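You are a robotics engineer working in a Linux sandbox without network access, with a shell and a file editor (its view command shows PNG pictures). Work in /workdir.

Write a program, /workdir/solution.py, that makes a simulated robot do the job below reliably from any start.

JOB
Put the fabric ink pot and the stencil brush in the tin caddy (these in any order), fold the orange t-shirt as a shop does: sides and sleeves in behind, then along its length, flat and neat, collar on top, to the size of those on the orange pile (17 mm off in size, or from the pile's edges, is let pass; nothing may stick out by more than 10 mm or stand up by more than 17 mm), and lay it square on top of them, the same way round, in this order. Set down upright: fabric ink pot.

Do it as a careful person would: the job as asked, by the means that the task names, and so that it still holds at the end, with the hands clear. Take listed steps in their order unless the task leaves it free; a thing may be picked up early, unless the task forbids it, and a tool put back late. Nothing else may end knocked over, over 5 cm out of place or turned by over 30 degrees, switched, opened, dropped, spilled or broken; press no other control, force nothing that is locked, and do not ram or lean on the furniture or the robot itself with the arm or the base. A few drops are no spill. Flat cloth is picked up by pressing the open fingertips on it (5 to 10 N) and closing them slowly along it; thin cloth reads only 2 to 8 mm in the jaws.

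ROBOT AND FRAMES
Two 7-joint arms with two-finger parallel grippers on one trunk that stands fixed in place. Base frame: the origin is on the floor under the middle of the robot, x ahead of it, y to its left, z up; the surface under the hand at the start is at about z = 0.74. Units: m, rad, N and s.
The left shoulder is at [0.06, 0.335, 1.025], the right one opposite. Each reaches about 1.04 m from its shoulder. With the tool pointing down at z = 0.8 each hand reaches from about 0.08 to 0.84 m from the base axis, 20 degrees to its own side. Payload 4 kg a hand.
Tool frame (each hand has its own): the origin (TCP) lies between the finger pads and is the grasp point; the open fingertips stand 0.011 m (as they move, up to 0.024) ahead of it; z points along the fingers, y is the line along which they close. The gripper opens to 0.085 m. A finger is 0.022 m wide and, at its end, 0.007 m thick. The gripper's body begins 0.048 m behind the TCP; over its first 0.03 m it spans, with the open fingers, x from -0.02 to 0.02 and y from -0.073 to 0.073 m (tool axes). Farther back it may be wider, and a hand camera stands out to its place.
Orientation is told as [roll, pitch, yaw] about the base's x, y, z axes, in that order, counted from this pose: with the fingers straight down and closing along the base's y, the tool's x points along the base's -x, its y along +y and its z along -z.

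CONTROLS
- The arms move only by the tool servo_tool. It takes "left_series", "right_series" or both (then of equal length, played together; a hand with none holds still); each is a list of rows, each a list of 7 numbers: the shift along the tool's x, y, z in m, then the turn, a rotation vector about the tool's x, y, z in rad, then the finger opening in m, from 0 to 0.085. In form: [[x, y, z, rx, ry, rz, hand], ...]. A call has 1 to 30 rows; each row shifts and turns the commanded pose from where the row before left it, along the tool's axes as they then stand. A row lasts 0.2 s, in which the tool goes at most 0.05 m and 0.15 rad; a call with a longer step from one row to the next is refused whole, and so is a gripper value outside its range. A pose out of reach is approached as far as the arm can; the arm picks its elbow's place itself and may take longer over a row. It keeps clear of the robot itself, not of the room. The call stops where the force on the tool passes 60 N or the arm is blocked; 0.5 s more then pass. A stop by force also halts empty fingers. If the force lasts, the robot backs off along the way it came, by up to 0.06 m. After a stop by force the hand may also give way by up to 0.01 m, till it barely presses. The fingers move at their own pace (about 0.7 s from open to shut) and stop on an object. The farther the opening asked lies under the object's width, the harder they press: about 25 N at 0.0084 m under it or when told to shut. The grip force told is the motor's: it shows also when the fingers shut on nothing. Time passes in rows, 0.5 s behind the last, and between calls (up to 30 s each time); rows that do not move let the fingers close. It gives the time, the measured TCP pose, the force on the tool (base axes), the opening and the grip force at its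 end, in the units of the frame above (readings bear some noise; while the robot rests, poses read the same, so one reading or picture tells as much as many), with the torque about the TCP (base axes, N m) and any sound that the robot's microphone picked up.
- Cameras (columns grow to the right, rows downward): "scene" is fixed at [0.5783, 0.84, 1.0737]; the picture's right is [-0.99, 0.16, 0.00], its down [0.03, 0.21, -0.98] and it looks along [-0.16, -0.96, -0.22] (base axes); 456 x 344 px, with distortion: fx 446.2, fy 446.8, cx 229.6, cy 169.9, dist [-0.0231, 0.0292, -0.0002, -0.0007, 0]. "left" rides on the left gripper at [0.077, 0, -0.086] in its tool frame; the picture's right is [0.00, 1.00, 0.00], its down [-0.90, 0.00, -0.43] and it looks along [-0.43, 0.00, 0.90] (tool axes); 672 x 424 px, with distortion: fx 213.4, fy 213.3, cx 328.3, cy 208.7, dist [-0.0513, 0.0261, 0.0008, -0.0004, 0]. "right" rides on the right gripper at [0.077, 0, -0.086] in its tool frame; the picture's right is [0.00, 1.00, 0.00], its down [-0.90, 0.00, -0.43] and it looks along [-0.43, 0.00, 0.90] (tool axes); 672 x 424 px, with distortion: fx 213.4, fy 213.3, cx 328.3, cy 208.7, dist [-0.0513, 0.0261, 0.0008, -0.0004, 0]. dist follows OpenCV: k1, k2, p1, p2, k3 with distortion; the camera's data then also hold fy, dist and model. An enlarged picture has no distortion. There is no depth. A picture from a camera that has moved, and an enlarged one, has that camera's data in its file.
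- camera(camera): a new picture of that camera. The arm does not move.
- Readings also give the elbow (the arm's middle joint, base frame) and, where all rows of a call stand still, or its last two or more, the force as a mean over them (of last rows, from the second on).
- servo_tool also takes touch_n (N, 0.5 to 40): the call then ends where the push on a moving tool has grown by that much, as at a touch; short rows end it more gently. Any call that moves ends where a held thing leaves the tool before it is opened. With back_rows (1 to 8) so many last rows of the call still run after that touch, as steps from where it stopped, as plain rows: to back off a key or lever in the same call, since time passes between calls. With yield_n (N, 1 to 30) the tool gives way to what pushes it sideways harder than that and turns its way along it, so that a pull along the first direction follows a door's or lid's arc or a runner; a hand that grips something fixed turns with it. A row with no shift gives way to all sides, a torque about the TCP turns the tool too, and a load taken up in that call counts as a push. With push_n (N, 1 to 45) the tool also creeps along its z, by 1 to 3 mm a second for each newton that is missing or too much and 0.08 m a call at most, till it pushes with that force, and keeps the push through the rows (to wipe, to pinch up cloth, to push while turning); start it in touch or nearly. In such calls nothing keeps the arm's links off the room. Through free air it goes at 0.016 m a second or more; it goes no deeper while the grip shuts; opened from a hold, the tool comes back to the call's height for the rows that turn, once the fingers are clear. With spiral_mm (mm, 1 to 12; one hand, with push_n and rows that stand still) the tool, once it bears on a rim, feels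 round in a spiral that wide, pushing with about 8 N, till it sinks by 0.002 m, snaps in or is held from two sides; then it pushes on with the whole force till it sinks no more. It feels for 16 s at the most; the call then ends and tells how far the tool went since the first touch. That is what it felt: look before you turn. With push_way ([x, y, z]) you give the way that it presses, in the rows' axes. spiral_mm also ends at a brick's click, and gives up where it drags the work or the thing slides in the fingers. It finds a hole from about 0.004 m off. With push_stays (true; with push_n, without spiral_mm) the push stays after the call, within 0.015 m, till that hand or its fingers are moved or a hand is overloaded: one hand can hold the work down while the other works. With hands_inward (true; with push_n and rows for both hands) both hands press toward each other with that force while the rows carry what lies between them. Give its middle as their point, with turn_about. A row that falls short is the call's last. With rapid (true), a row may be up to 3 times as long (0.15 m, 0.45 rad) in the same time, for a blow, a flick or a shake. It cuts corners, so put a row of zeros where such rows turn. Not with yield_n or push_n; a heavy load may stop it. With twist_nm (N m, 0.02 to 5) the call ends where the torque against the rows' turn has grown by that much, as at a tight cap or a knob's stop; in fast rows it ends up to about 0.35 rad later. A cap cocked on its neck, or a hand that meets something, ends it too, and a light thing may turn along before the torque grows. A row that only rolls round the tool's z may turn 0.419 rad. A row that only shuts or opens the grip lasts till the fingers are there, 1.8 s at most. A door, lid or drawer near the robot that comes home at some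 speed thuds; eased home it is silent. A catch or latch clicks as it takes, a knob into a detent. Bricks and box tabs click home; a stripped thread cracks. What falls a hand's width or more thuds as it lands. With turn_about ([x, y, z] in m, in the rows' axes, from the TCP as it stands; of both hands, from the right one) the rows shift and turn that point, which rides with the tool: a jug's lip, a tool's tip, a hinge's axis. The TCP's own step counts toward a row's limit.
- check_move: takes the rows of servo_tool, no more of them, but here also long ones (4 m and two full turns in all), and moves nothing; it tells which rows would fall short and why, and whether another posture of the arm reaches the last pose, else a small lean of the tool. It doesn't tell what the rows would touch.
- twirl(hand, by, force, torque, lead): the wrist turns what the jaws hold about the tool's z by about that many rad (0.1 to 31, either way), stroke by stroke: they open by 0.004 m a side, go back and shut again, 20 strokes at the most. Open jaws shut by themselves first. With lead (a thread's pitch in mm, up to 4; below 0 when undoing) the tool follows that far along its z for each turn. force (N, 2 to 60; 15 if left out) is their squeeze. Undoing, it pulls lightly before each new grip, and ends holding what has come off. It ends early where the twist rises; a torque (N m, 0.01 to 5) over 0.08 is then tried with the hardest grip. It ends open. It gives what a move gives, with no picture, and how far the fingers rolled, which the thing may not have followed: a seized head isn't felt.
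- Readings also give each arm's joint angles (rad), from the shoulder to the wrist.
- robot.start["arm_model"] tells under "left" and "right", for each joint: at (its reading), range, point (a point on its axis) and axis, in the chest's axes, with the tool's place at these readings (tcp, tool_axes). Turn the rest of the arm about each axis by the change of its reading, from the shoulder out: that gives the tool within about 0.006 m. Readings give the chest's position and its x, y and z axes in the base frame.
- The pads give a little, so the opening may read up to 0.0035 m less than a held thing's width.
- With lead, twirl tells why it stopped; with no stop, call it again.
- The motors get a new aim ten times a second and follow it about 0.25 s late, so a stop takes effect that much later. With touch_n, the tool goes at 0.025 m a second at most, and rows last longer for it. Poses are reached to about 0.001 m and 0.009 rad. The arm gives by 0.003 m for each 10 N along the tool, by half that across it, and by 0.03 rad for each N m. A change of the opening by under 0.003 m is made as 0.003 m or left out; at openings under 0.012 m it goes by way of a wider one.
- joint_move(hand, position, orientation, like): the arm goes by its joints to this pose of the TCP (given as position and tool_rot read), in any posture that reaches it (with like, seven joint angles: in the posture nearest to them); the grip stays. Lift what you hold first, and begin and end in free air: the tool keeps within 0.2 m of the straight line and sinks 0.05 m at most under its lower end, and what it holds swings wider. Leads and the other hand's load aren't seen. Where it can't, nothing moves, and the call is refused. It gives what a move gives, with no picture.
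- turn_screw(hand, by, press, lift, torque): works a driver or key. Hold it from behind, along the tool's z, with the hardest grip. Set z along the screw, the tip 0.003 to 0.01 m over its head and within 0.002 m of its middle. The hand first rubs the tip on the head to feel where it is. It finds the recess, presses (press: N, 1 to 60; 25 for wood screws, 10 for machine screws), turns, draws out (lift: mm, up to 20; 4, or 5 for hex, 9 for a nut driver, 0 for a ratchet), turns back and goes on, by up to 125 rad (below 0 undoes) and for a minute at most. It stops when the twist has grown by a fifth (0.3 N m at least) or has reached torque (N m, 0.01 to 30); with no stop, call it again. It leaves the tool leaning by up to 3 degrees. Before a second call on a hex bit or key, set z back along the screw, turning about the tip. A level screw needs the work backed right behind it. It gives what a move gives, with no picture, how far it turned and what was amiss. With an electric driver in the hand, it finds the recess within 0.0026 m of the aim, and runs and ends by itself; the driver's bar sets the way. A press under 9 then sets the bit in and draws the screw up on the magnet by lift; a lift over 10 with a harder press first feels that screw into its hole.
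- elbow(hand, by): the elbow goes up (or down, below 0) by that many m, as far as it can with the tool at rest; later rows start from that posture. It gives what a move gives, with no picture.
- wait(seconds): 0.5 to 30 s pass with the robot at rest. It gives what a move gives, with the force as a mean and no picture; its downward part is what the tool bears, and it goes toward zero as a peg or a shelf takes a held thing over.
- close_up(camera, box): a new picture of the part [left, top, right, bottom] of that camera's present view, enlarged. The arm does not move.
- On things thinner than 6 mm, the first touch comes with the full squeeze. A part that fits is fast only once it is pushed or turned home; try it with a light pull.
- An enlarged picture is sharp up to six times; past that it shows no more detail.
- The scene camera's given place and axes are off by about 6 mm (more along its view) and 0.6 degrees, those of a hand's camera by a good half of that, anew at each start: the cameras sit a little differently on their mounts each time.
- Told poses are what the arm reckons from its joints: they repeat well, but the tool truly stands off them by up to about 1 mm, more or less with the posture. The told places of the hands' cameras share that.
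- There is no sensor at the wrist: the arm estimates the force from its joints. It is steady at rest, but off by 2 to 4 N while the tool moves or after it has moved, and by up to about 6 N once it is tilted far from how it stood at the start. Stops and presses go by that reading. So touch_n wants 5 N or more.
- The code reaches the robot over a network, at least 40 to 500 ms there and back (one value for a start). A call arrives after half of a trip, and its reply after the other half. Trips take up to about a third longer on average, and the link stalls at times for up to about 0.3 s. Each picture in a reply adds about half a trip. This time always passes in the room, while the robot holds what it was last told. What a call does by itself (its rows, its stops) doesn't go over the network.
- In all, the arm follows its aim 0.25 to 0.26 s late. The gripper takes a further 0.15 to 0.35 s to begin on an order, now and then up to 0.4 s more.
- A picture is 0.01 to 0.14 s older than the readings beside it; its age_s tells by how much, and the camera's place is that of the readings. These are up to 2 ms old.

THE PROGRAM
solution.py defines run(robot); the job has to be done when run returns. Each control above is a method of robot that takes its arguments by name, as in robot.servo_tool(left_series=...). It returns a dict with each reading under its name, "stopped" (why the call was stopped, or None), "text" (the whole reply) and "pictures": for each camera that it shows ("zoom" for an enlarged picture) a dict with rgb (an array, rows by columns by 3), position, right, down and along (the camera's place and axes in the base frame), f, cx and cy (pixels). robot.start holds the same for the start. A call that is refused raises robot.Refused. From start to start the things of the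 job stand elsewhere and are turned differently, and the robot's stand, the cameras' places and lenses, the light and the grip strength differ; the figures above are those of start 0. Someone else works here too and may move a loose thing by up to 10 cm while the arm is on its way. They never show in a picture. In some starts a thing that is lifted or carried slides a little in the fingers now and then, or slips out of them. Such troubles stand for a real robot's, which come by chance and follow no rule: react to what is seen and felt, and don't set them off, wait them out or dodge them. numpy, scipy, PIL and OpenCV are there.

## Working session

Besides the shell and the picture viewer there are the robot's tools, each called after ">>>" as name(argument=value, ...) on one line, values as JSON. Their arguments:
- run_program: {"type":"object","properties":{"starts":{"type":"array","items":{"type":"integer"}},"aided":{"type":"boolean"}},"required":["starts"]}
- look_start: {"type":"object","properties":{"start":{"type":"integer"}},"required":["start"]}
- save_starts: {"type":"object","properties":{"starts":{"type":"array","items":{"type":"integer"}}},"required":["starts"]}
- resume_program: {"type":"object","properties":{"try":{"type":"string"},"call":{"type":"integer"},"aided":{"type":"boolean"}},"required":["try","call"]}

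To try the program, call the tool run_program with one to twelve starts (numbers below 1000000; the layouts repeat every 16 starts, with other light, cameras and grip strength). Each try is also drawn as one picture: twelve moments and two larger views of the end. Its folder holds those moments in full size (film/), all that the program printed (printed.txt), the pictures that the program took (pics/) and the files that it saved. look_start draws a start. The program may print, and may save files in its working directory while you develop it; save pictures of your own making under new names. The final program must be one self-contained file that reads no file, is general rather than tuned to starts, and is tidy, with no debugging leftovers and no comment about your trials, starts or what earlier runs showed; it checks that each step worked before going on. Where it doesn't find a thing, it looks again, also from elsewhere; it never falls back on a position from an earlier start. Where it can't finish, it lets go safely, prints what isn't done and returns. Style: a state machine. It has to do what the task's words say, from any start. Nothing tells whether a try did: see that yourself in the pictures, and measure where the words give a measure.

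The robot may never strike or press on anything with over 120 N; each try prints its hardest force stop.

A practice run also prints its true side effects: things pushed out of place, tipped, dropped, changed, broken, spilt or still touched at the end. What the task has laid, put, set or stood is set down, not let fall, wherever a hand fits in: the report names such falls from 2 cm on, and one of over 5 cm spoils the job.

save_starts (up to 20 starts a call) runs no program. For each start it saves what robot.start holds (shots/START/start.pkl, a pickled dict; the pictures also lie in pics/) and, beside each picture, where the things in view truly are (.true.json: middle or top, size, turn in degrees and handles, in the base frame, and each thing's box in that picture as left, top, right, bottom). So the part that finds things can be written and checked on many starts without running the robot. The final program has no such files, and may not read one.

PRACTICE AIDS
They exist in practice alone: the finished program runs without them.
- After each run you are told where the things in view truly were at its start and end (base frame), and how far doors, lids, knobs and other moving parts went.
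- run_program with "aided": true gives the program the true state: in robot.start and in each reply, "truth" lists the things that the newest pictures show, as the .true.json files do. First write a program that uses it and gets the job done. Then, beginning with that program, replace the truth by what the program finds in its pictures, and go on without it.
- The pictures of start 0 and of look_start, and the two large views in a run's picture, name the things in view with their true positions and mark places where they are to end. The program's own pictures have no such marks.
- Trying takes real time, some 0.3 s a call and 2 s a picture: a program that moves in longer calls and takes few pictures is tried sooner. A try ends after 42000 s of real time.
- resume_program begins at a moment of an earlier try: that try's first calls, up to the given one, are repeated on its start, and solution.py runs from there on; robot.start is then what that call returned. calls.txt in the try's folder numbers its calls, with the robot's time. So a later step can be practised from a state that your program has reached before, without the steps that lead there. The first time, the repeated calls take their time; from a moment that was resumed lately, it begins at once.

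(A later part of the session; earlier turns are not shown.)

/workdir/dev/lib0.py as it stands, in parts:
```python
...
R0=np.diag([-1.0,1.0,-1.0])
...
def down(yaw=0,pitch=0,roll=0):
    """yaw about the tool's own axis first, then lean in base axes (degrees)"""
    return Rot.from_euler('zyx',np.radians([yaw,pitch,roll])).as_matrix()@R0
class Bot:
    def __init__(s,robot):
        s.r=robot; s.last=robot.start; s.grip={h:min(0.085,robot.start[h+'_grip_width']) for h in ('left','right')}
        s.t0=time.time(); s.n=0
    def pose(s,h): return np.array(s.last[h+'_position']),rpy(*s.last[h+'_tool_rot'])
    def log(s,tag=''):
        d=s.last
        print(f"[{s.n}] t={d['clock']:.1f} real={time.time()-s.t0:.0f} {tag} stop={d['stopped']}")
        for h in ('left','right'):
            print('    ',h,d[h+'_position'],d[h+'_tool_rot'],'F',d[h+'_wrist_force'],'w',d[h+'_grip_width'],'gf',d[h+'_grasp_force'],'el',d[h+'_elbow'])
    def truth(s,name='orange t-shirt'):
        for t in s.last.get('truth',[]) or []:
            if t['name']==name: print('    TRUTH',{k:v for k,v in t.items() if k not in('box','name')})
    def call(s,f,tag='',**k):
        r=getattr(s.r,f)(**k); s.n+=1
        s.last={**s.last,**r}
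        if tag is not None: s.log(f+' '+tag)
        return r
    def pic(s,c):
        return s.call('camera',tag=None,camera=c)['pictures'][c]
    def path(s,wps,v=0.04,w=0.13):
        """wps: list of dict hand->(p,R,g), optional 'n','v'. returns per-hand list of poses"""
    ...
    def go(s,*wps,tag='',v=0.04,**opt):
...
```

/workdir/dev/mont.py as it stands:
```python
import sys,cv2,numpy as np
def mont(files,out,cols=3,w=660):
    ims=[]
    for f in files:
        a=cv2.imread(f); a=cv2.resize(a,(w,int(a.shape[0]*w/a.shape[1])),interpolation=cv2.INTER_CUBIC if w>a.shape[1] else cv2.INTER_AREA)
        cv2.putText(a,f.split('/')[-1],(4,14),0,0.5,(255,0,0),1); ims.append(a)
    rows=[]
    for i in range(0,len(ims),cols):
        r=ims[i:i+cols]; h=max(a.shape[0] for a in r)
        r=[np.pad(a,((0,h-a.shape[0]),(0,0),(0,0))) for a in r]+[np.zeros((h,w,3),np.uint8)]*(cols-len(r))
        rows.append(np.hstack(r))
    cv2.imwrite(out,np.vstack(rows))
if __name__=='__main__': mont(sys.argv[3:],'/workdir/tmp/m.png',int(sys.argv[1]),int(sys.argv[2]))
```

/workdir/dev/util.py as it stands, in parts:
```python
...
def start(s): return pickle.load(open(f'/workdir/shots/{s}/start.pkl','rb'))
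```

```bash
cd /workdir/runs/003_start12/pics; ls | grep png | tr '\n' ' '; python3 /workdir/dev/mont.py 3 660 $(ls *scene.png | tail -n +2) $(ls *left.png | tail -n 3)
```

```text
000_left.png 000_right.png 000_scene.png 002_left.png 006_left.png 007_right.png 009_scene.png 010_right.png 012_scene.png 013_right.png 015_left.png 016_scene.png 020_left.png 021_right.png 023_scene.png 024_right.png 026_scene.png 027_right.png 029_left.png 030_scene.png 
```

View /workdir/tmp/m.png

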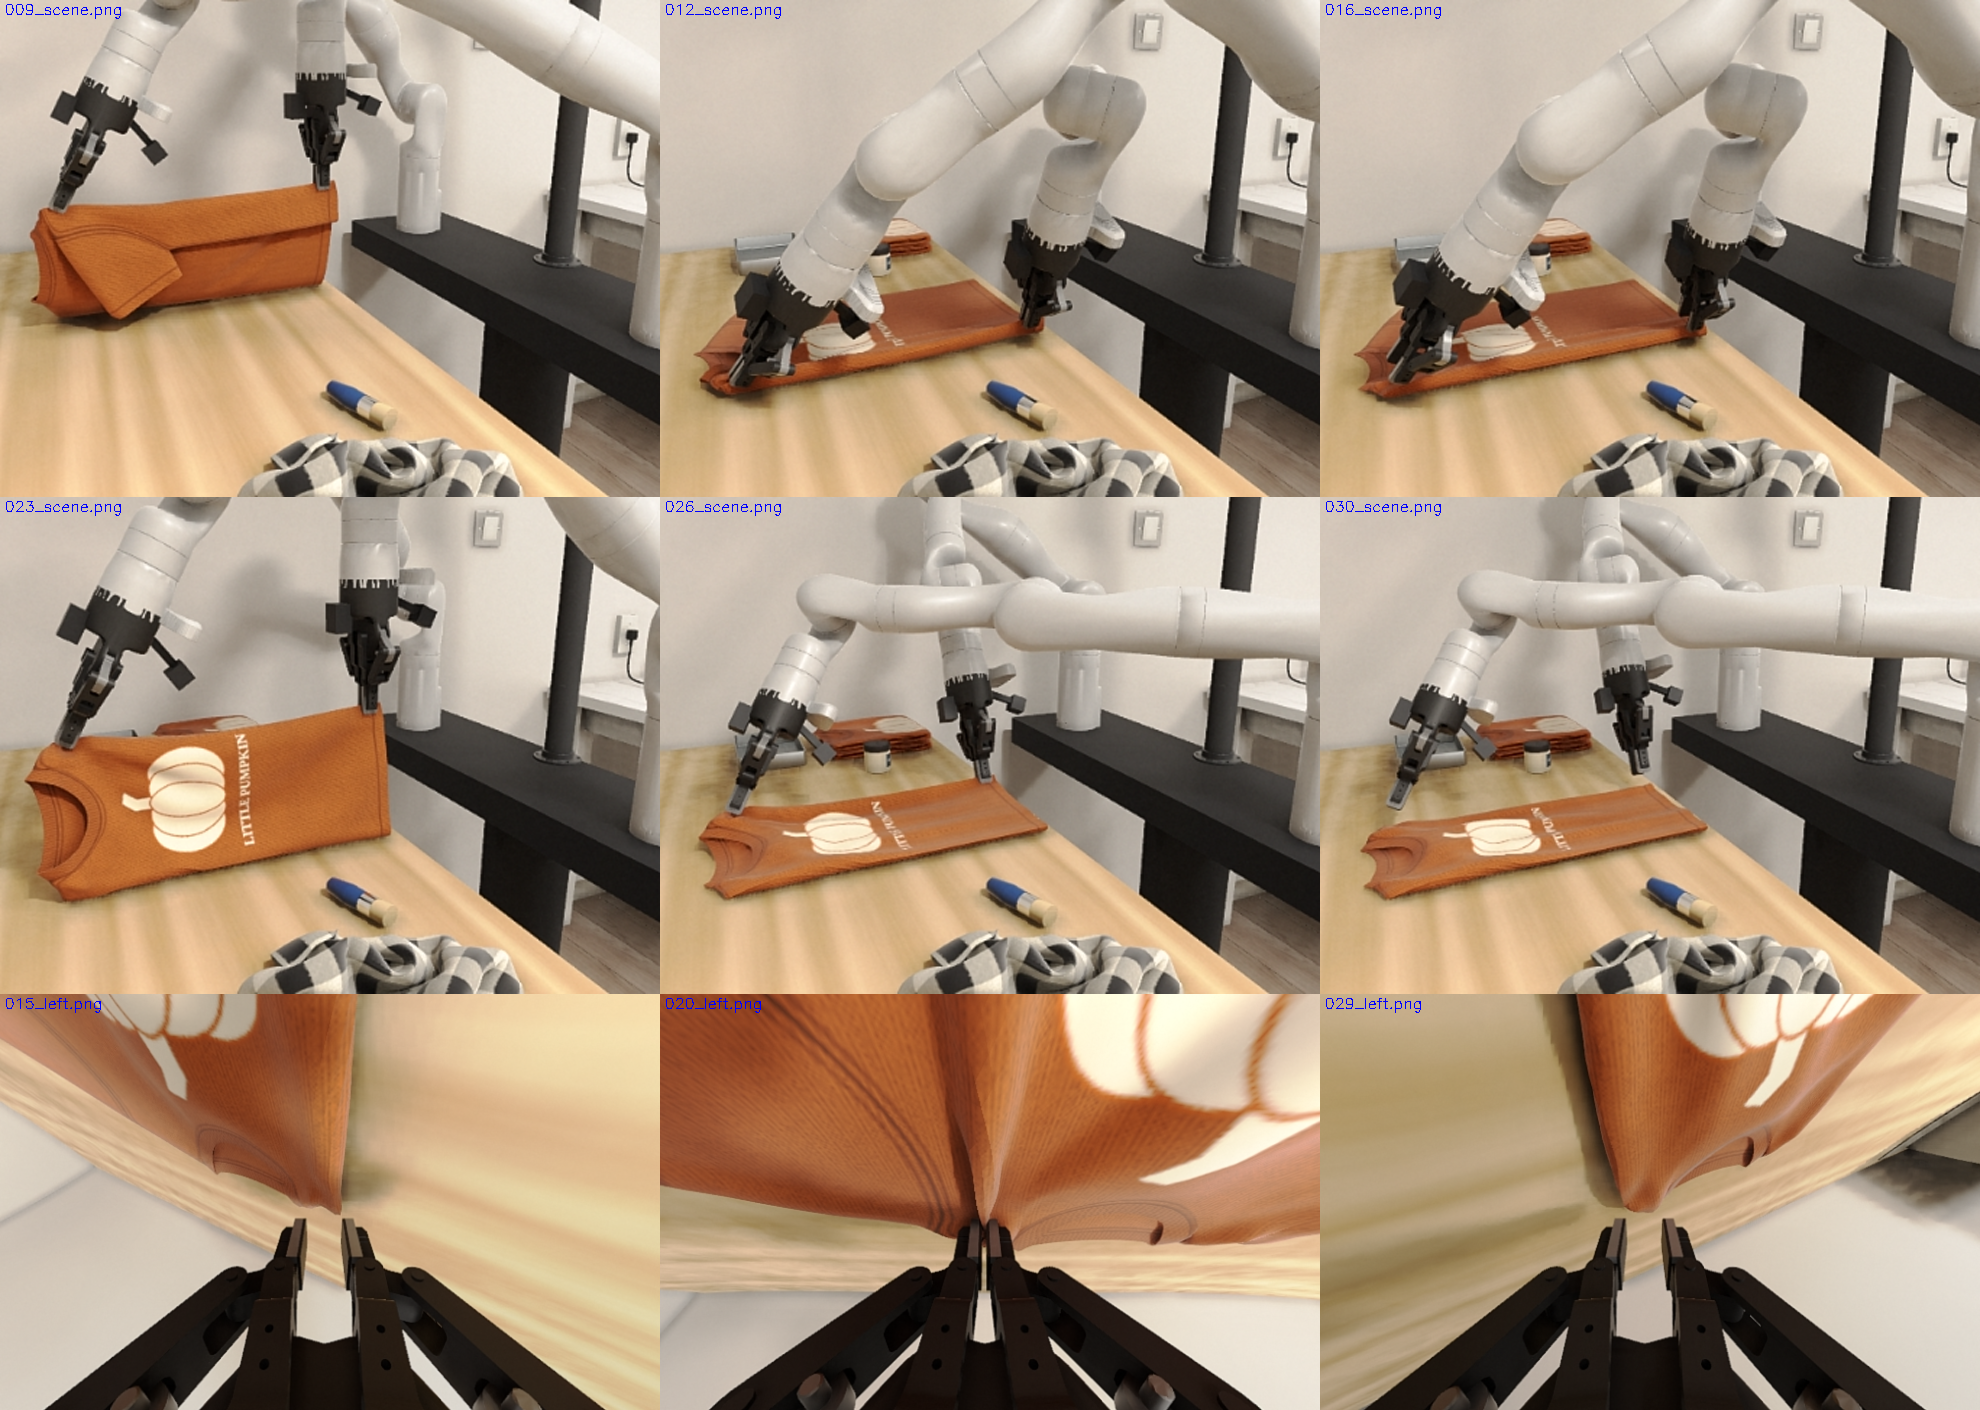

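```bash
cd /workdir; python3 - <<'EOF'
s=open('dev/lib0.py').read()
a=s.index("    def log("); b=s.index("    def call(")
s=s[:a]+'''    def log(s,tag=''):
        d=s.last
        print(f"[{s.n}] t={d['clock']:.1f} real={time.time()-s.t0:.0f} {tag}",(d['stopped'] or '')[:90])
        for h in ('left','right'):
            if s.show is None or h in s.show:
                print('   ',h[0],np.round(d[h+'_position'],3),'F',d[h+'_wrist_force'],'w',d[h+'_grip_width'],'gf',d[h+'_grasp_force'],'el',np.round(d[h+'_elbow'],2),'q',np.round(d[h+'_joint angles'],1))
        for l in d['text'].split('\\n'):
            if 'reach' in l or 'sound' in l or 'short' in l: print('    !!',l[:230])
    show=None
    def truth(s,name='orange t-shirt'):
        for t in s.last.get('truth',[]) or []:
            if t['name']==name: print('    TRUTH',{k:v for k,v in t.items() if k in('corners','top_z','own_corners','neck')})
'''+s[b:]
s=s.replace("class Bot:",'''def rx(a): return Rot.from_euler('x',a,degrees=True).as_matrix()
def ry(a): return Rot.from_euler('y',a,degrees=True).as_matrix()
def tcp(tip,R): return np.array(tip,float)-R[:,2]*0.0225
def thing(b,name):
    return [t for t in b.last['truth'] if t['name']==name]
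class Bot:''')
s=s.replace("        if tag is not None: s.log(f+' '+tag)","        s.show=[h for h in ('left','right') if h+'_series' in k or k.get('hand')==h]\n        if tag is not None: s.log(f+' '+tag)")
s+='''    def spin(s,**by):
        n=int(np.ceil(max(abs(np.radians(a)) for a in by.values())/0.41))
        return s.call('servo_tool',tag='spin',**{h+'_series':[[0,0,0,0,0,-float(np.radians(a))/n,s.grip[h]]]*n for h,a in by.items()})
    def zoom(s,c,P,m=10):
        p=s.cams[c]; d=np.array(P)-p['position']; z=d@p['along']
        u=p['f']*(d@p['right'])/z+p['cx']; v=p['f']*(d@p['down'])/z+p['cy']; H,W=p['rgb'].shape[:2]
        return s.call('close_up',tag=None,camera=c,box=[int(max(0,u.min()-m)),int(max(0,v.min()-m)),int(min(W,u.max()+m)),int(min(H,v.max()+m))])['pictures']['zoom']
'''
s=s.replace("        return s.call('camera',tag=None,camera=c)['pictures'][c]","        s.cams[c]=s.call('camera',tag=None,camera=c)['pictures'][c]; return s.cams[c]")
s=s.replace("s.t0=time.time(); s.n=0","s.t0=time.time(); s.n=0; s.cams=dict(robot.start['pictures'])")
open('dev/lib0.py','w').write(s)
EOF
cat > dev/e3.py <<'EOF'
def box(x0,x1,y0,y1,z0,z1): return [[x,y,z] for x in(x0,x1) for y in(y0,y1) for z in(z0,z1)]
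def run(robot):
    b=Bot(robot)
    b.go({'right':([0.45,-0.1,0.86],down(),0.04),'left':([0.78,0.05,0.86],down(0,-30),0.04)},{'right':([0.48,-0.25,0.98],down(),0.04),'left':([0.6,0.2,1.0],down(),0.04)})
    b.call('elbow',hand='right',by=0.3); b.call('elbow',hand='left',by=0.3)
    b.spin(left=270,right=270)
    b.pic('left'); b.pic('right'); b.pic('scene'); b.zoom('scene',box(0.41,0.87,-0.02,0.18,0.74,0.77),3); b.zoom('scene',box(0.42,0.66,-0.46,-0.26,0.74,0.79),3); b.truth()
    cy=0.079; xp=0.627; D=0.065; op=0.036
    def both(x,y,z,g=None,pitch=0,**k):
        A=ry(-pitch)@rx(-30)@down(270); B=ry(-pitch*0.6)@down(270)
        return {'left':(tcp([x,y+D,z+0.0055],A),A,g),'right':(tcp([x,y-D,z],B),B,g),**k}
    b.go(both(xp,cy,0.86,op),both(xp,cy,0.755,op,v=0.03),tag='approach')
    if abs(b.pose('right')[0][2]-0.7775)>0.004: return
    b.go({'left':(None,None,op),'right':(None,None,op),'n':2},{'left':(None,None,0.0),'right':(None,None,0.0),'n':3},push_n=7,tag='pinch')
    b.pic('left'); b.pic('scene'); b.truth()
    b.go(both(xp,cy,0.86),both(xp,cy,1.02,pitch=35),v=0.025,tag='lift')
    b.pic('scene'); b.truth()
    py=-0.361
    b.go(both(0.64,py,1.02,pitch=45),v=0.025,tag='carry')
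    b.pic('scene'); b.zoom('scene',box(0.42,0.72,-0.46,-0.26,0.74,1.05),3); b.truth()
    b.go(both(0.64,py,0.995,pitch=45),both(0.58,py,0.95,pitch=45),both(0.455,py,0.835,pitch=35),both(0.436,py,0.80,pitch=30),v=0.018,tag='lay')
    b.pic('scene'); b.zoom('scene',box(0.38,0.68,-0.46,-0.26,0.74,0.9),3); b.truth()
    b.go({'left':(None,None,0.03),'right':(None,None,0.03),'n':1},both(0.415,py,0.85,pitch=25,v=0.02),tag='release')
    b.go({'left':([0.45,0.0,0.95],rx(-20)@down(270),0.085),'right':([0.53,-0.40,1.0],down(270),0.085)},tag='away')
    b.pic('right'); b.pic('left'); b.pic('scene'); b.zoom('scene',box(0.40,0.68,-0.46,-0.26,0.74,0.83),3); b.truth()
EOF
cat dev/lib0.py dev/e3.py > solution.py
```

```text
(no output)
```

>>> resume_program(try="003_start12", call=28, aided=true)

```text
start 12: the program ran to its end; ended at 51 s after 10 calls; force stops 0; side effects: none; picture: runs/004_start12/film.png
truly, at the start (base frame, m): fabric ink pot middle [0.56, -0.204, 0.766], turned -90.0 degrees; tin caddy top [0.735, -0.365, 0.743], turned -90.0 degrees; stencil brush middle [0.536, 0.324, 0.752], turned -72.0 degrees; orange t-shirt middle [0.646, -0.005, 0.742], its own corners (two of the hem, then the upper outer ends) [[0.415, 0.161, 0.742], [0.415, -0.172, 0.742], [0.761, -0.258, 0.743], [0.761, 0.247, 0.743]], the middle of its top edge [0.849, -0.005, 0.742], 100% lying open; folded orange t-shirt middle [0.536, -0.36, 0.771], turned -89.0 degrees; folded orange t-shirt middle [0.535, -0.368, 0.75], turned -91.0 degrees; tin caddy middle [0.735, -0.365, 0.755], turned -90.0 degrees
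truly, at the end (base frame, m): fabric ink pot middle [0.56, -0.204, 0.766], turned -90.0 degrees; stencil brush middle [0.536, 0.324, 0.752], turned -72.0 degrees; orange t-shirt middle [0.645, 0.081, 0.748], its own corners (two of the hem, then the upper outer ends) [[0.413, 0.101, 0.742], [0.418, 0.043, 0.741], [0.761, 0.1, 0.745], [0.746, 0.05, 0.741]], the middle of its top edge [0.838, 0.083, 0.742], 52% lying open; checked napkin middle [0.607, 0.469, 0.76], its own corners [[0.706, 0.527, 0.741], [0.653, 0.406, 0.741], [0.652, 0.416, 0.756], [0.493, 0.545, 0.741]], 28% lying open; folded orange t-shirt middle [0.536, -0.36, 0.771], turned -89.0 degrees; folded orange t-shirt middle [0.535, -0.368, 0.75], turned -91.0 degrees; tin caddy middle [0.735, -0.365, 0.755], turned -90.0 degrees
[1] t=40.6 real=2 servo_tool  
    l [0.6 0.2 1. ] F [-0.9, -0.4, 0.6] w 0.0395 gf 0.0 el [0.32 0.35 1.35] q [-0.   0.7 -0.6  1.1  0.3  1.4  2.7]
    r [ 0.481 -0.25   0.98 ] F [-1.3, 2.1, -0.8] w 0.0403 gf 0.1 el [ 0.25 -0.44  1.39] q [-0.5  0.6 -1.   1.6  0.5  1.3  2.5]
[2] t=42.2 real=3 elbow  
    r [ 0.48 -0.25  0.98] F [-1.9, 2.4, -0.9] w 0.0403 gf 0.1 el [ 0.22 -0.38  1.41] q [-0.2  0.4 -0.6  1.6  0.3  1.2  2.7]
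    !! right hand out of reach, approached as far as the arm can: row 1
[3] t=43.3 real=4 elbow  
    l [0.6 0.2 1. ] F [0.7, -0.6, 0.0] w 0.04 gf 0.0 el [0.32 0.33 1.36] q [ 0.   0.7 -0.4  1.1  0.3  1.4  2.7]
    !! left hand out of reach, approached as far as the arm can: row 1
[4] t=45.7 real=5 servo_tool spin stopped in row 3 (right hand): the arm was blocked (upper arm on something outside); the c
    l [0.6   0.2   0.999] F [0.3, -1.0, -1.3] w 0.04 gf 0.1 el [0.3  0.29 1.36] q [ 0.2  0.6 -0.1  1.1  0.1  1.4  2.2]
    r [ 0.479 -0.237  0.981] F [-2.6, 1.2, 1.3] w 0.0403 gf 0.1 el [ 0.27 -0.45  1.37] q [-0.5  0.6 -1.2  1.6  0.6  1.3  3. ]
    TRUTH {'corners': [[0.839, 0.011, 0.752], [0.828, 0.18, 0.742], [0.412, 0.166, 0.752], [0.421, -0.019, 0.752]], 'top_z': 0.766, 'own_corners': [[0.413, 0.101, 0.742], [0.418, 0.043, 0.741], [0.761, 0.1, 0.745], [0.746, 0.05, 0.741]], 'neck': [0.838, 0.083, 0.742]}
[10] t=50.6 real=10 servo_tool approach 
    l [0.619 0.166 0.914] F [0.7, 0.0, 1.2] w 0.0369 gf 0.0 el [0.44 0.52 1.03] q [-0.4  1.6 -2.1  1.4  1.5  1.7  3.1]
    r [ 0.594 -0.041  0.905] F [-1.0, 0.8, -0.3] w 0.0372 gf 0.1 el [ 0.38 -0.26  1.29] q [ 0.2  0.9 -0.6  1.   0.5  1.3  1.3]
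    !! left hand out of reach, approached as far as the arm can: row 14 (row 14: joint 7 at its end (1 is at the shoulder); short by 0.005 m and 0.087 rad)
```

```bash
cd /workdir; cat >> dev/lib0.py <<'EOF'
    def fk(s,h,q):
        m=s.r.start['arm_model'][h]; C=np.array(s.r.start['chest position']); R=np.eye(3); t=np.zeros(3); pts=[]
        for i in range(7):
            p=np.array(m['point'][i]); pts.append(R@p+t+C)
            Q=cv2.Rodrigues(np.array(m['axis'][i])*(q[i]-m['at'][i]))[0]
            t=R@(p-Q@p)+t; R=R@Q
        return R@np.array(m['tcp'])+t+C, R@np.array(m['tool_axes']).T, np.array(pts)
    def ik(s,h,p,R,sw=0):
        from scipy.optimize import least_squares
        def f(q):
            a,B,P=s.fk(h,q); u=P[5]-P[1]; u/=np.linalg.norm(u); side=np.cross([0,0,1],u); side/=np.linalg.norm(side); up=np.cross(u,side)
            e=P[3]-P[1]
            return np.r_[a-p,0.3*cv2.Rodrigues(B.T@R)[0].ravel(),0.1*(np.arctan2(e@side,e@up)-np.radians(sw))]
        q0=np.array([0,0.7,0,1.4,0,1.0,0.]); r=least_squares(f,q0,max_nfev=40)
        return (r.x+np.pi)%(2*np.pi)-np.pi,np.linalg.norm(r.fun[:6])
    def jump(s,h,p,R,sw=0):
        q,e=s.ik(h,np.array(p,float),R,sw)
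        return s.call('joint_move',tag=f'like {np.round(q,1)} e={e:.4f}',hand=h,position=[float(v) for v in p],orientation=[float(v) for v in Rot.from_matrix(R@R0).as_euler('xyz')],like=[float(v) for v in q])
EOF
python3 - <<'EOF'
s=open('/workdir/dev/e3.py').read()
a=s.index("    b.go({'right':([0.45,-0.1"); b=s.index("    b.pic('left'); b.pic('right')")
s=s[:a]+"""    b.go({'right':([0.45,-0.1,0.86],down(),0.04),'left':([0.78,0.05,0.86],down(0,-30),0.04)},{'right':([0.48,-0.2,0.98],down(),0.04),'left':([0.6,0.2,1.0],down(),0.04)})
    b.jump('right',[0.58,-0.12,0.98],down(270),0); b.jump('left',[0.6,0.2,1.0],down(270),0)
"""+s[b:]
open('/workdir/dev/e3.py','w').write(s)
EOF
cat dev/lib0.py dev/e3.py > solution.py
```

```text
(no output)
```

>>> resume_program(try="003_start12", call=28, aided=true)

```text
start 12: the program ran to its end; ended at 89 s after 26 calls; force stops 0; side effects: none; picture: runs/005_start12/film.png
truly, at the start (base frame, m): fabric ink pot middle [0.56, -0.204, 0.766], turned -90.0 degrees; tin caddy top [0.735, -0.365, 0.743], turned -90.0 degrees; stencil brush middle [0.536, 0.324, 0.752], turned -72.0 degrees; orange t-shirt middle [0.646, -0.005, 0.742], its own corners (two of the hem, then the upper outer ends) [[0.415, 0.161, 0.742], [0.415, -0.172, 0.742], [0.761, -0.258, 0.743], [0.761, 0.247, 0.743]], the middle of its top edge [0.849, -0.005, 0.742], 100% lying open; folded orange t-shirt middle [0.536, -0.36, 0.771], turned -89.0 degrees; folded orange t-shirt middle [0.535, -0.368, 0.75], turned -91.0 degrees; tin caddy middle [0.735, -0.365, 0.755], turned -90.0 degrees
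truly, at the end (base frame, m): fabric ink pot middle [0.56, -0.204, 0.766], turned -90.0 degrees; tin caddy top [0.735, -0.365, 0.743], turned -90.0 degrees; stencil brush middle [0.536, 0.324, 0.752], turned -72.0 degrees; orange t-shirt middle [0.535, -0.366, 0.79], its own corners (two of the hem, then the upper outer ends) [[0.625, -0.281, 0.787], [0.616, -0.423, 0.792], [0.585, -0.454, 0.776], [0.623, -0.299, 0.794]], the middle of its top edge [0.64, -0.366, 0.783], 35% lying open; folded orange t-shirt middle [0.536, -0.36, 0.771], turned -89.0 degrees; folded orange t-shirt middle [0.535, -0.368, 0.75], turned -91.0 degrees; tin caddy middle [0.735, -0.365, 0.755], turned -90.0 degrees
l [0.616 0.156 1.036] F [0.8, -0.1, -1.3] w 0.0036 gf 4.5 el [0.2  0.38 1.42] q [-0.3  0.4 -0.4  1.8 -0.7  0.5 -1. ]
    r [0.618 0.014 1.035] F [-0.7, 0.7, -1.7] w 0.0031 gf 23.1 el [ 0.26 -0.17  1.36] q [0.7 0.6 0.1 1.  0.2 1.2 0.9]
    TRUTH {'corners': [[0.692, 0.194, 0.839], [0.594, 0.178, 0.809], [0.617, -0.056, 0.917], [0.678, -0.047, 0.856]], 'top_z': 1.026, 'own_corners': [[0.61, 0.154, 0.799], [0.62, 0.019, 0.808], [0.614, -0.016, 0.827], [0.628, 0.142, 0.828]], 'neck': [0.637, 0.079, 0.808]}
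[15] t=78.7 real=157 servo_tool carry 
    l [ 0.628 -0.285  1.042] F [1.4, -1.4, -1.4] w 0.0036 gf 4.7 el [0.2  0.06 1.32] q [ 1.1  0.8  0.5  1.1 -0.4  0.4 -2. ]
    r [ 0.629 -0.427  1.036] F [-1.3, 1.9, -1.1] w 0.0031 gf 22.7 el [ 0.2  -0.37  1.42] q [-0.2  0.4  0.   1.6 -0.2  0.8  1.9]
    TRUTH {'corners': [[0.716, -0.249, 0.851], [0.606, -0.253, 0.819], [0.597, -0.456, 0.948], [0.695, -0.484, 0.858]], 'top_z': 1.033, 'own_corners': [[0.625, -0.274, 0.807], [0.637, -0.423, 0.809], [0.627, -0.461, 0.83], [0.643, -0.29, 0.836]], 'neck': [0.651, -0.352, 0.814]}
[18] t=83.4 real=193 servo_tool lay 
    l [ 0.427 -0.285  0.824] F [0.3, -1.1, -1.1] w 0.0036 gf 3.7 el [0.17 0.03 1.3 ] q [ 1.3  0.9  0.2  1.6 -0.5 -0.  -2.1]
    r [ 0.43  -0.427  0.822] F [-0.4, 2.2, 0.7] w 0.0031 gf 22.9 el [ 0.21 -0.42  1.41] q [-0.5  0.4 -0.2  2.3 -0.3  0.1  2.2]
    TRUTH {'corners': [[0.595, -0.507, 0.747], [0.613, -0.227, 0.78], [0.442, -0.266, 0.801], [0.449, -0.47, 0.786]], 'top_z': 0.817, 'own_corners': [[0.624, -0.281, 0.788], [0.614, -0.423, 0.793], [0.585, -0.454, 0.776], [0.622, -0.299, 0.794]], 'neck': [0.64, -0.366, 0.783]}
[21] t=85.5 real=211 servo_tool release 
    l [ 0.405 -0.284  0.874] F [0.0, -0.2, -0.7] w 0.0296 gf 0.0 el [0.15 0.05 1.33] q [ 1.3  0.8  0.3  1.6 -0.5  0.2 -2.1]
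    r [ 0.409 -0.426  0.872] F [-1.6, 1.2, 0.1] w 0.0299 gf 0.1 el [ 0.16 -0.37  1.43] q [-0.4  0.3 -0.   2.3 -0.2  0.3  2.1]
[22] t=88.4 real=212 servo_tool away 
    l [ 0.45  -0.001  0.95 ] F [0.0, 0.0, 1.4] w 0.0848 gf 0.1 el [0.21 0.23 1.4 ] q [ 0.6  0.4  0.1  1.7 -0.5  0.9 -1.8]
    r [ 0.53  -0.401  0.998] F [-3.2, 0.9, 0.6] w 0.0853 gf 0.0 el [ 0.24 -0.35  1.41] q [-0.1  0.4  0.1  1.5 -0.   1.3  1.8]
    TRUTH {'corners': [[0.614, -0.229, 0.776], [0.44, -0.268, 0.804], [0.443, -0.465, 0.792], [0.596, -0.507, 0.747]], 'top_z': 0.817, 'own_corners': [[0.625, -0.281, 0.787], [0.616, -0.423, 0.792], [0.585, -0.454, 0.776], [0.623, -0.299, 0.794]], 'neck': [0.64, -0.366, 0.783]}
```

```bash
cd /workdir/runs/005_start12/; head -24 printed.txt | cut -c1-250; cd pics; ls | grep png | tr '\n' ' '
```

```text
[1] t=40.6 real=2 servo_tool  
    l [0.599 0.2   1.   ] F [-1.3, -0.1, 0.6] w 0.0395 gf 0.0 el [0.32 0.35 1.35] q [-0.   0.7 -0.6  1.1  0.3  1.4  2.7]
    r [ 0.48 -0.2   0.98] F [-1.3, 1.8, -0.6] w 0.0403 gf 0.1 el [ 0.27 -0.41  1.38] q [-0.3  0.6 -1.   1.6  0.5  1.3  2.4]
[2] t=44.8 real=4 joint_move like [ 0.4  0.6  0.   1.1 -0.   1.3  1.2] e=0.0000 
    r [ 0.58 -0.12  0.98] F [-1.9, 1.0, 0.7] w 0.0403 gf 0.1 el [ 0.3  -0.24  1.36] q [ 0.4  0.6 -0.   1.1  0.   1.3  1.2]
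[3] t=59.1 real=11 joint_move like [ 0.2  0.6  0.   1.1 -0.   1.4 -1.8] e=0.0000 
    l [0.6 0.2 1. ] F [0.7, 0.4, -0.5] w 0.0395 gf 0.0 el [0.3  0.27 1.36] q [ 0.3  0.6  0.1  1.1 -0.   1.4 -1.8]
    TRUTH {'corners': [[0.839, 0.011, 0.752], [0.828, 0.18, 0.742], [0.412, 0.166, 0.752], [0.421, -0.019, 0.752]], 'top_z': 0.766, 'own_corners': [[0.413, 0.101, 0.742], [0.418, 0.043, 0.741], [0.761, 0.1, 0.745], [0.746, 0.05, 0.741]], 'neck': [0.8
[9] t=62.6 real=21 servo_tool approach 
    l [0.627 0.155 0.781] F [-0.3, -0.6, 0.1] w 0.0369 gf 0.1 el [0.4  0.37 1.26] q [-0.1  1.  -0.2  1.4 -0.5  0.8 -1.3]
    r [0.627 0.013 0.777] F [-0.1, 2.3, 0.5] w 0.0351 gf 0.0 el [ 0.39 -0.14  1.21] q [ 0.5  1.1 -0.   0.9  0.   1.2  1. ]
[10] t=71.2 real=100 servo_tool pinch 
    l [0.628 0.146 0.77 ] F [-1.0, 0.2, 8.0] w 0.0047 gf 5.5 el [0.41 0.36 1.26] q [-0.1  1.  -0.2  1.4 -0.5  0.8 -1.3]
    r [0.629 0.014 0.769] F [-2.0, -0.3, 6.8] w 0.0031 gf 22.7 el [ 0.39 -0.14  1.21] q [ 0.5  1.1 -0.   0.9  0.   1.1  1. ]
    TRUTH {'corners': [[0.824, 0.004, 0.755], [0.814, 0.175, 0.751], [0.428, 0.164, 0.753], [0.442, -0.023, 0.744]], 'top_z': 0.766, 'own_corners': [[0.428, 0.101, 0.742], [0.434, 0.035, 0.741], [0.75, 0.097, 0.745], [0.738, 0.047, 0.741]], 'neck': [
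[13] t=74.2 real=126 servo_tool lift 
    l [0.616 0.156 1.036] F [0.8, -0.1, -1.3] w 0.0036 gf 4.5 el [0.2  0.38 1.42] q [-0.3  0.4 -0.4  1.8 -0.7  0.5 -1. ]
    r [0.618 0.014 1.035] F [-0.7, 0.7, -1.7] w 0.0031 gf 23.1 el [ 0.26 -0.17  1.36] q [0.7 0.6 0.1 1.  0.2 1.2 0.9]
    TRUTH {'corners': [[0.692, 0.194, 0.839], [0.594, 0.178, 0.809], [0.617, -0.056, 0.917], [0.678, -0.047, 0.856]], 'top_z': 1.026, 'own_corners': [[0.61, 0.154, 0.799], [0.62, 0.019, 0.808], [0.614, -0.016, 0.827], [0.628, 0.142, 0.828]], 'neck': 
[15] t=78.7 real=157 servo_tool carry 
    l [ 0.628 -0.285  1.042] F [1.4, -1.4, -1.4] w 0.0036 gf 4.7 el [0.2  0.06 1.32] q [ 1.1  0.8  0.5  1.1 -0.4  0.4 -2. ]
    r [ 0.629 -0.427  1.036] F [-1.3, 1.9, -1.1] w 0.0031 gf 22.7 el [ 0.2  -0.37  1.42] q [-0.2  0.4  0.   1.6 -0.2  0.8  1.9]
    TRUTH {'corners': [[0.716, -0.249, 0.851], [0.606, -0.253, 0.819], [0.597, -0.456, 0.948], [0.695, -0.484, 0.858]], 'top_z': 1.033, 'own_corners': [[0.625, -0.274, 0.807], [0.637, -0.423, 0.809], [0.627, -0.461, 0.83], [0.643, -0.29, 0.836]], 'ne
[18] t=83.4 real=193 servo_tool lay 
035_scene.png 041_left.png 042_right.png 043_scene.png 044_zoom.png 045_zoom.png 049_left.png 050_scene.png 052_scene.png 054_scene.png 055_zoom.png 057_scene.png 058_zoom.png 061_right.png 062_left.png 064_scene.png 065_zoom.png 
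```

```bash
cd /workdir/runs/005_start12/pics; python3 /workdir/dev/mont.py 3 660 041_left.png 044_zoom.png 045_zoom.png 049_left.png 052_scene.png 055_zoom.png 058_zoom.png 061_right.png 065_zoom.png
```

```text
(no output)
```

View /workdir/tmp/m.png

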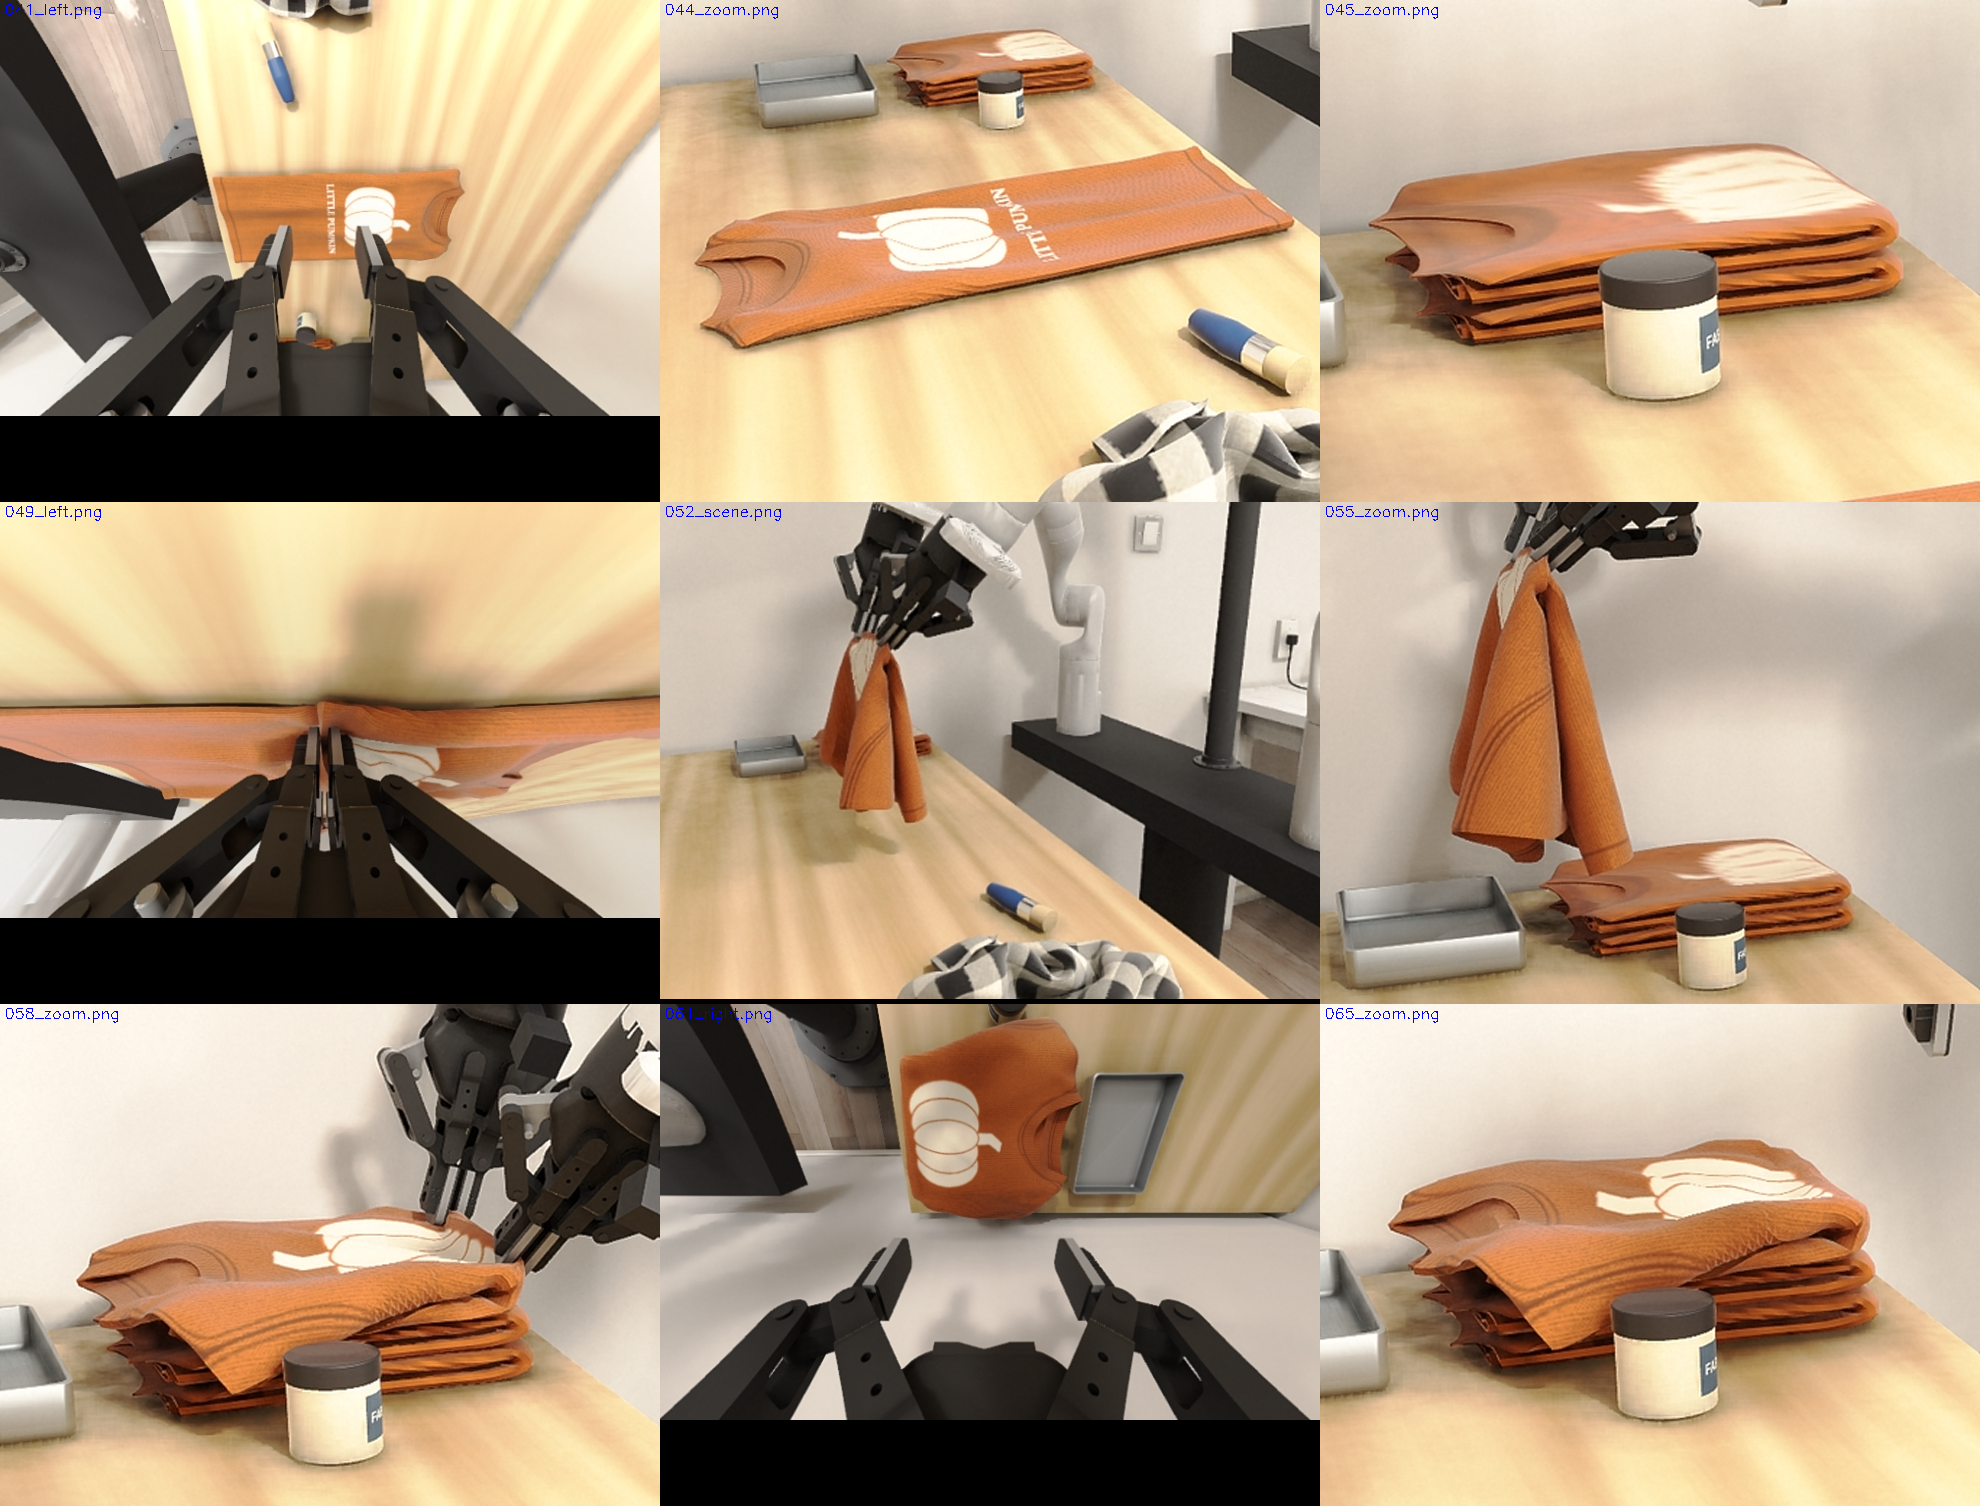

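```bash
cd /workdir
cat >> dev/lib0.py <<'EOF'
def rz(a): return Rot.from_euler('z',a,degrees=True).as_matrix()
def box(x0,x1,y0,y1,z0,z1): return [[x,y,z] for x in(x0,x1) for y in(y0,y1) for z in(z0,z1)]
def must(b,*wps,**k):
    r=b.go(*wps,**k)
    for h in ('left','right'):
        t=[w[h][0] for w in wps if h in w and w[h][0] is not None]
        if t and np.linalg.norm(b.pose(h)[0]-t[-1])>0.008:
            b.pic('scene'); raise RuntimeError('fell short '+h+' '+str(t[-1]))
    return r
def pinch(b,op,hands=('left','right'),f=7):
    b.go({**{h:(None,None,op) for h in hands},'n':2},{**{h:(None,None,0.0) for h in hands},'n':3},push_n=f,tag='pinch')
def clear(b):
    T={t['name']:t for t in b.last['truth'] if 'centre' in t}
    cad=np.array(T['tin caddy']['centre']); pot=np.array(T['fabric ink pot']['centre']); br=np.array(T['stencil brush']['centre'])
    A=rz(90)@ry(-15)@down(180); B=ry(-15)@down(180)
    b.jump('right',[0.5,-0.2,0.98],down(200),5); b.jump('left',[0.42,0.42,1.0],down(180),0)
    g=pot+[0,0,0.012]; t=cad+[0.01,0.04,0]; t[2]=g[2]+0.004
    must(b,{'right':(g+[0,0,0.08],A,0.07)},{'right':(g,A,0.07),'v':0.02},{'right':(None,None,0.035),'n':1},{'right':(g+[0,0,0.06],A,None)},{'right':(t+[0,0,0.06],B,None)},{'right':(t,B,None),'v':0.015},{'right':(None,None,0.066),'n':1},{'right':(t+[-0.03,0,0.13],B,None)},tag=None)
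    A=rz(50)@ry(-30)@down(180); B=ry(-30)@down(180)
    g=br+[0,0,0.025]; t=cad+[0.01,-0.035,0]; t[2]=g[2]+0.0035
    must(b,{'right':(g+[0,0,0.1],A,0.06)},tag=None)
    must(b,{'right':(g,A,0.06),'v':0.02},{'right':(None,None,0.012),'n':1},{'right':(g+[0,0,0.07],A,None)},tag=None)
    must(b,{'right':(t+[0,0,0.07],B,None)},{'right':(t,B,None),'v':0.015},{'right':(None,None,0.05),'n':1},{'right':(t+[-0.04,0,0.1],B,None)},{'right':([0.5,-0.2,0.98],down(180),0.085)},tag='cleared')
def which(robot,table):
    for k,(x,y) in table.items():
        if abs(robot.start['left_position'][0]-x)<0.002 and abs(robot.start['left_position'][1]-y)<0.002: return k
STARTS={0:(0.4375,0.1415),1:(0.5208,0.1579),2:(0.4539,0.0742),4:(0.4544,0.0711),6:(0.5267,0.1335),7:(0.5246,0.1404),11:(0.5288,0.1247)}
EOF
cat > dev/e4.py <<'EOF'
def hemflip(b,op,inset):
    cy=-0.005; D=0.145; x0=0.415+inset
    def both(x,z,g=None,pitch=0,y=cy,**k):
        A=ry(-pitch)@down(270)
        return {'left':(tcp([x,y+D,z],A),A,g),'right':(tcp([x,y-D,z],A),A,g),**k}
    b.jump('left',[0.45,0.16,0.9],down(270),0); b.jump('right',[0.45,-0.16,0.9],down(270),0)
    must(b,both(x0,0.80,op),both(x0,0.748,op,v=0.03),tag='approach')
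    pinch(b,op); b.pic('left')
    must(b,both(0.50,0.95,pitch=20),both(0.47,1.19,pitch=50),both(0.42,1.195,pitch=50),v=0.03,tag='lift')
    b.pic('scene'); b.truth()
    must(b,both(0.47,1.16,pitch=50),both(0.80,0.82,pitch=35,y=0.02),both(0.845,0.765,pitch=30,y=0.02),v=0.028,tag='lay')
    b.pic('scene'); b.truth()
    b.go({'left':(None,None,0.03),'right':(None,None,0.03),'n':1},both(0.86,0.81,pitch=35,y=0.02,v=0.02),both(0.62,0.98,pitch=0,y=0.04,g=0.085),tag='release')
    b.pic('left'); b.pic('right'); b.pic('scene'); b.truth()
def ridgeflip(b):
    op=0.03; yf=0.087; L=0.1875
    def both(x,y,z,turn=0,roll=0,g=None,lean=30,**k):
        Z=rz(turn); A=Z@rx(roll)@ry(-lean)@down(180); B=Z@rx(roll)@down(180); c=np.array([x,y,z])
        return {'left':(tcp(c+Z[:,0]*L+[0,0,0.004],A),A,g),'right':(tcp(c-Z[:,0]*L,B),B,g),**k}
    b.jump('left',[0.62,0.2,0.95],ry(-20)@down(180),10)
    must(b,both(0.6275,yf,0.82,g=op),both(0.6275,yf,0.748,g=op,v=0.03),tag='approach')
    pinch(b,op)
    must(b,both(0.6275,0.03,0.92),both(0.58,0.02,1.10,turn=10,lean=35),both(0.50,0.03,1.105,turn=50,roll=-15,lean=25),both(0.42,0.04,1.105,turn=90,roll=-20,lean=15),v=0.03,tag='lift')
    b.pic('scene'); b.truth()
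    must(b,both(0.46,0.04,1.07,90,-20,lean=15),both(0.73,0.04,0.80,90,-20,lean=15),both(0.76,0.04,0.762,90,-15,lean=15),v=0.028,tag='lay')
    b.pic('scene'); b.truth()
    b.go({'left':(None,None,0.025),'right':(None,None,0.025),'n':1},both(0.765,0.04,0.81,90,-20,lean=15,v=0.02),both(0.55,0.04,1.0,90,0,0.085,lean=0),tag='release')
    b.pic('left'); b.pic('right'); b.pic('scene'); b.truth()
def run(robot):
    b=Bot(robot); s=which(robot,STARTS)
    clear(b)
    if s==1: hemflip(b,0.034,0.014)
    if s==0: hemflip(b,0.028,0.022)
    if s==7: ridgeflip(b)
EOF
sed -i 's/yf=0.087; L=0.1875/yf=0.087; L=0.1875/; s/roll=-15/roll=15/; s/roll=-20/roll=20/; s/,90,-20,/,90,20,/g; s/,90,-15,/,90,15,/g' dev/e4.py
python3 - <<'EOF'
import sys; sys.path.insert(0,'/workdir/dev')
exec(open('/workdir/dev/lib0.py').read())
print((rz(90)@rx(20)@down(180))[:,2])
EOF
```

```text
[-3.42020143e-01  7.59437276e-17 -9.39692621e-01]
```

```bash
cd /workdir; sed -i 's/Z@rx(roll)/Z@rx(-roll)/g' dev/e4.py; cat dev/lib0.py dev/e4.py > solution.py
```

```text
(no output)
```

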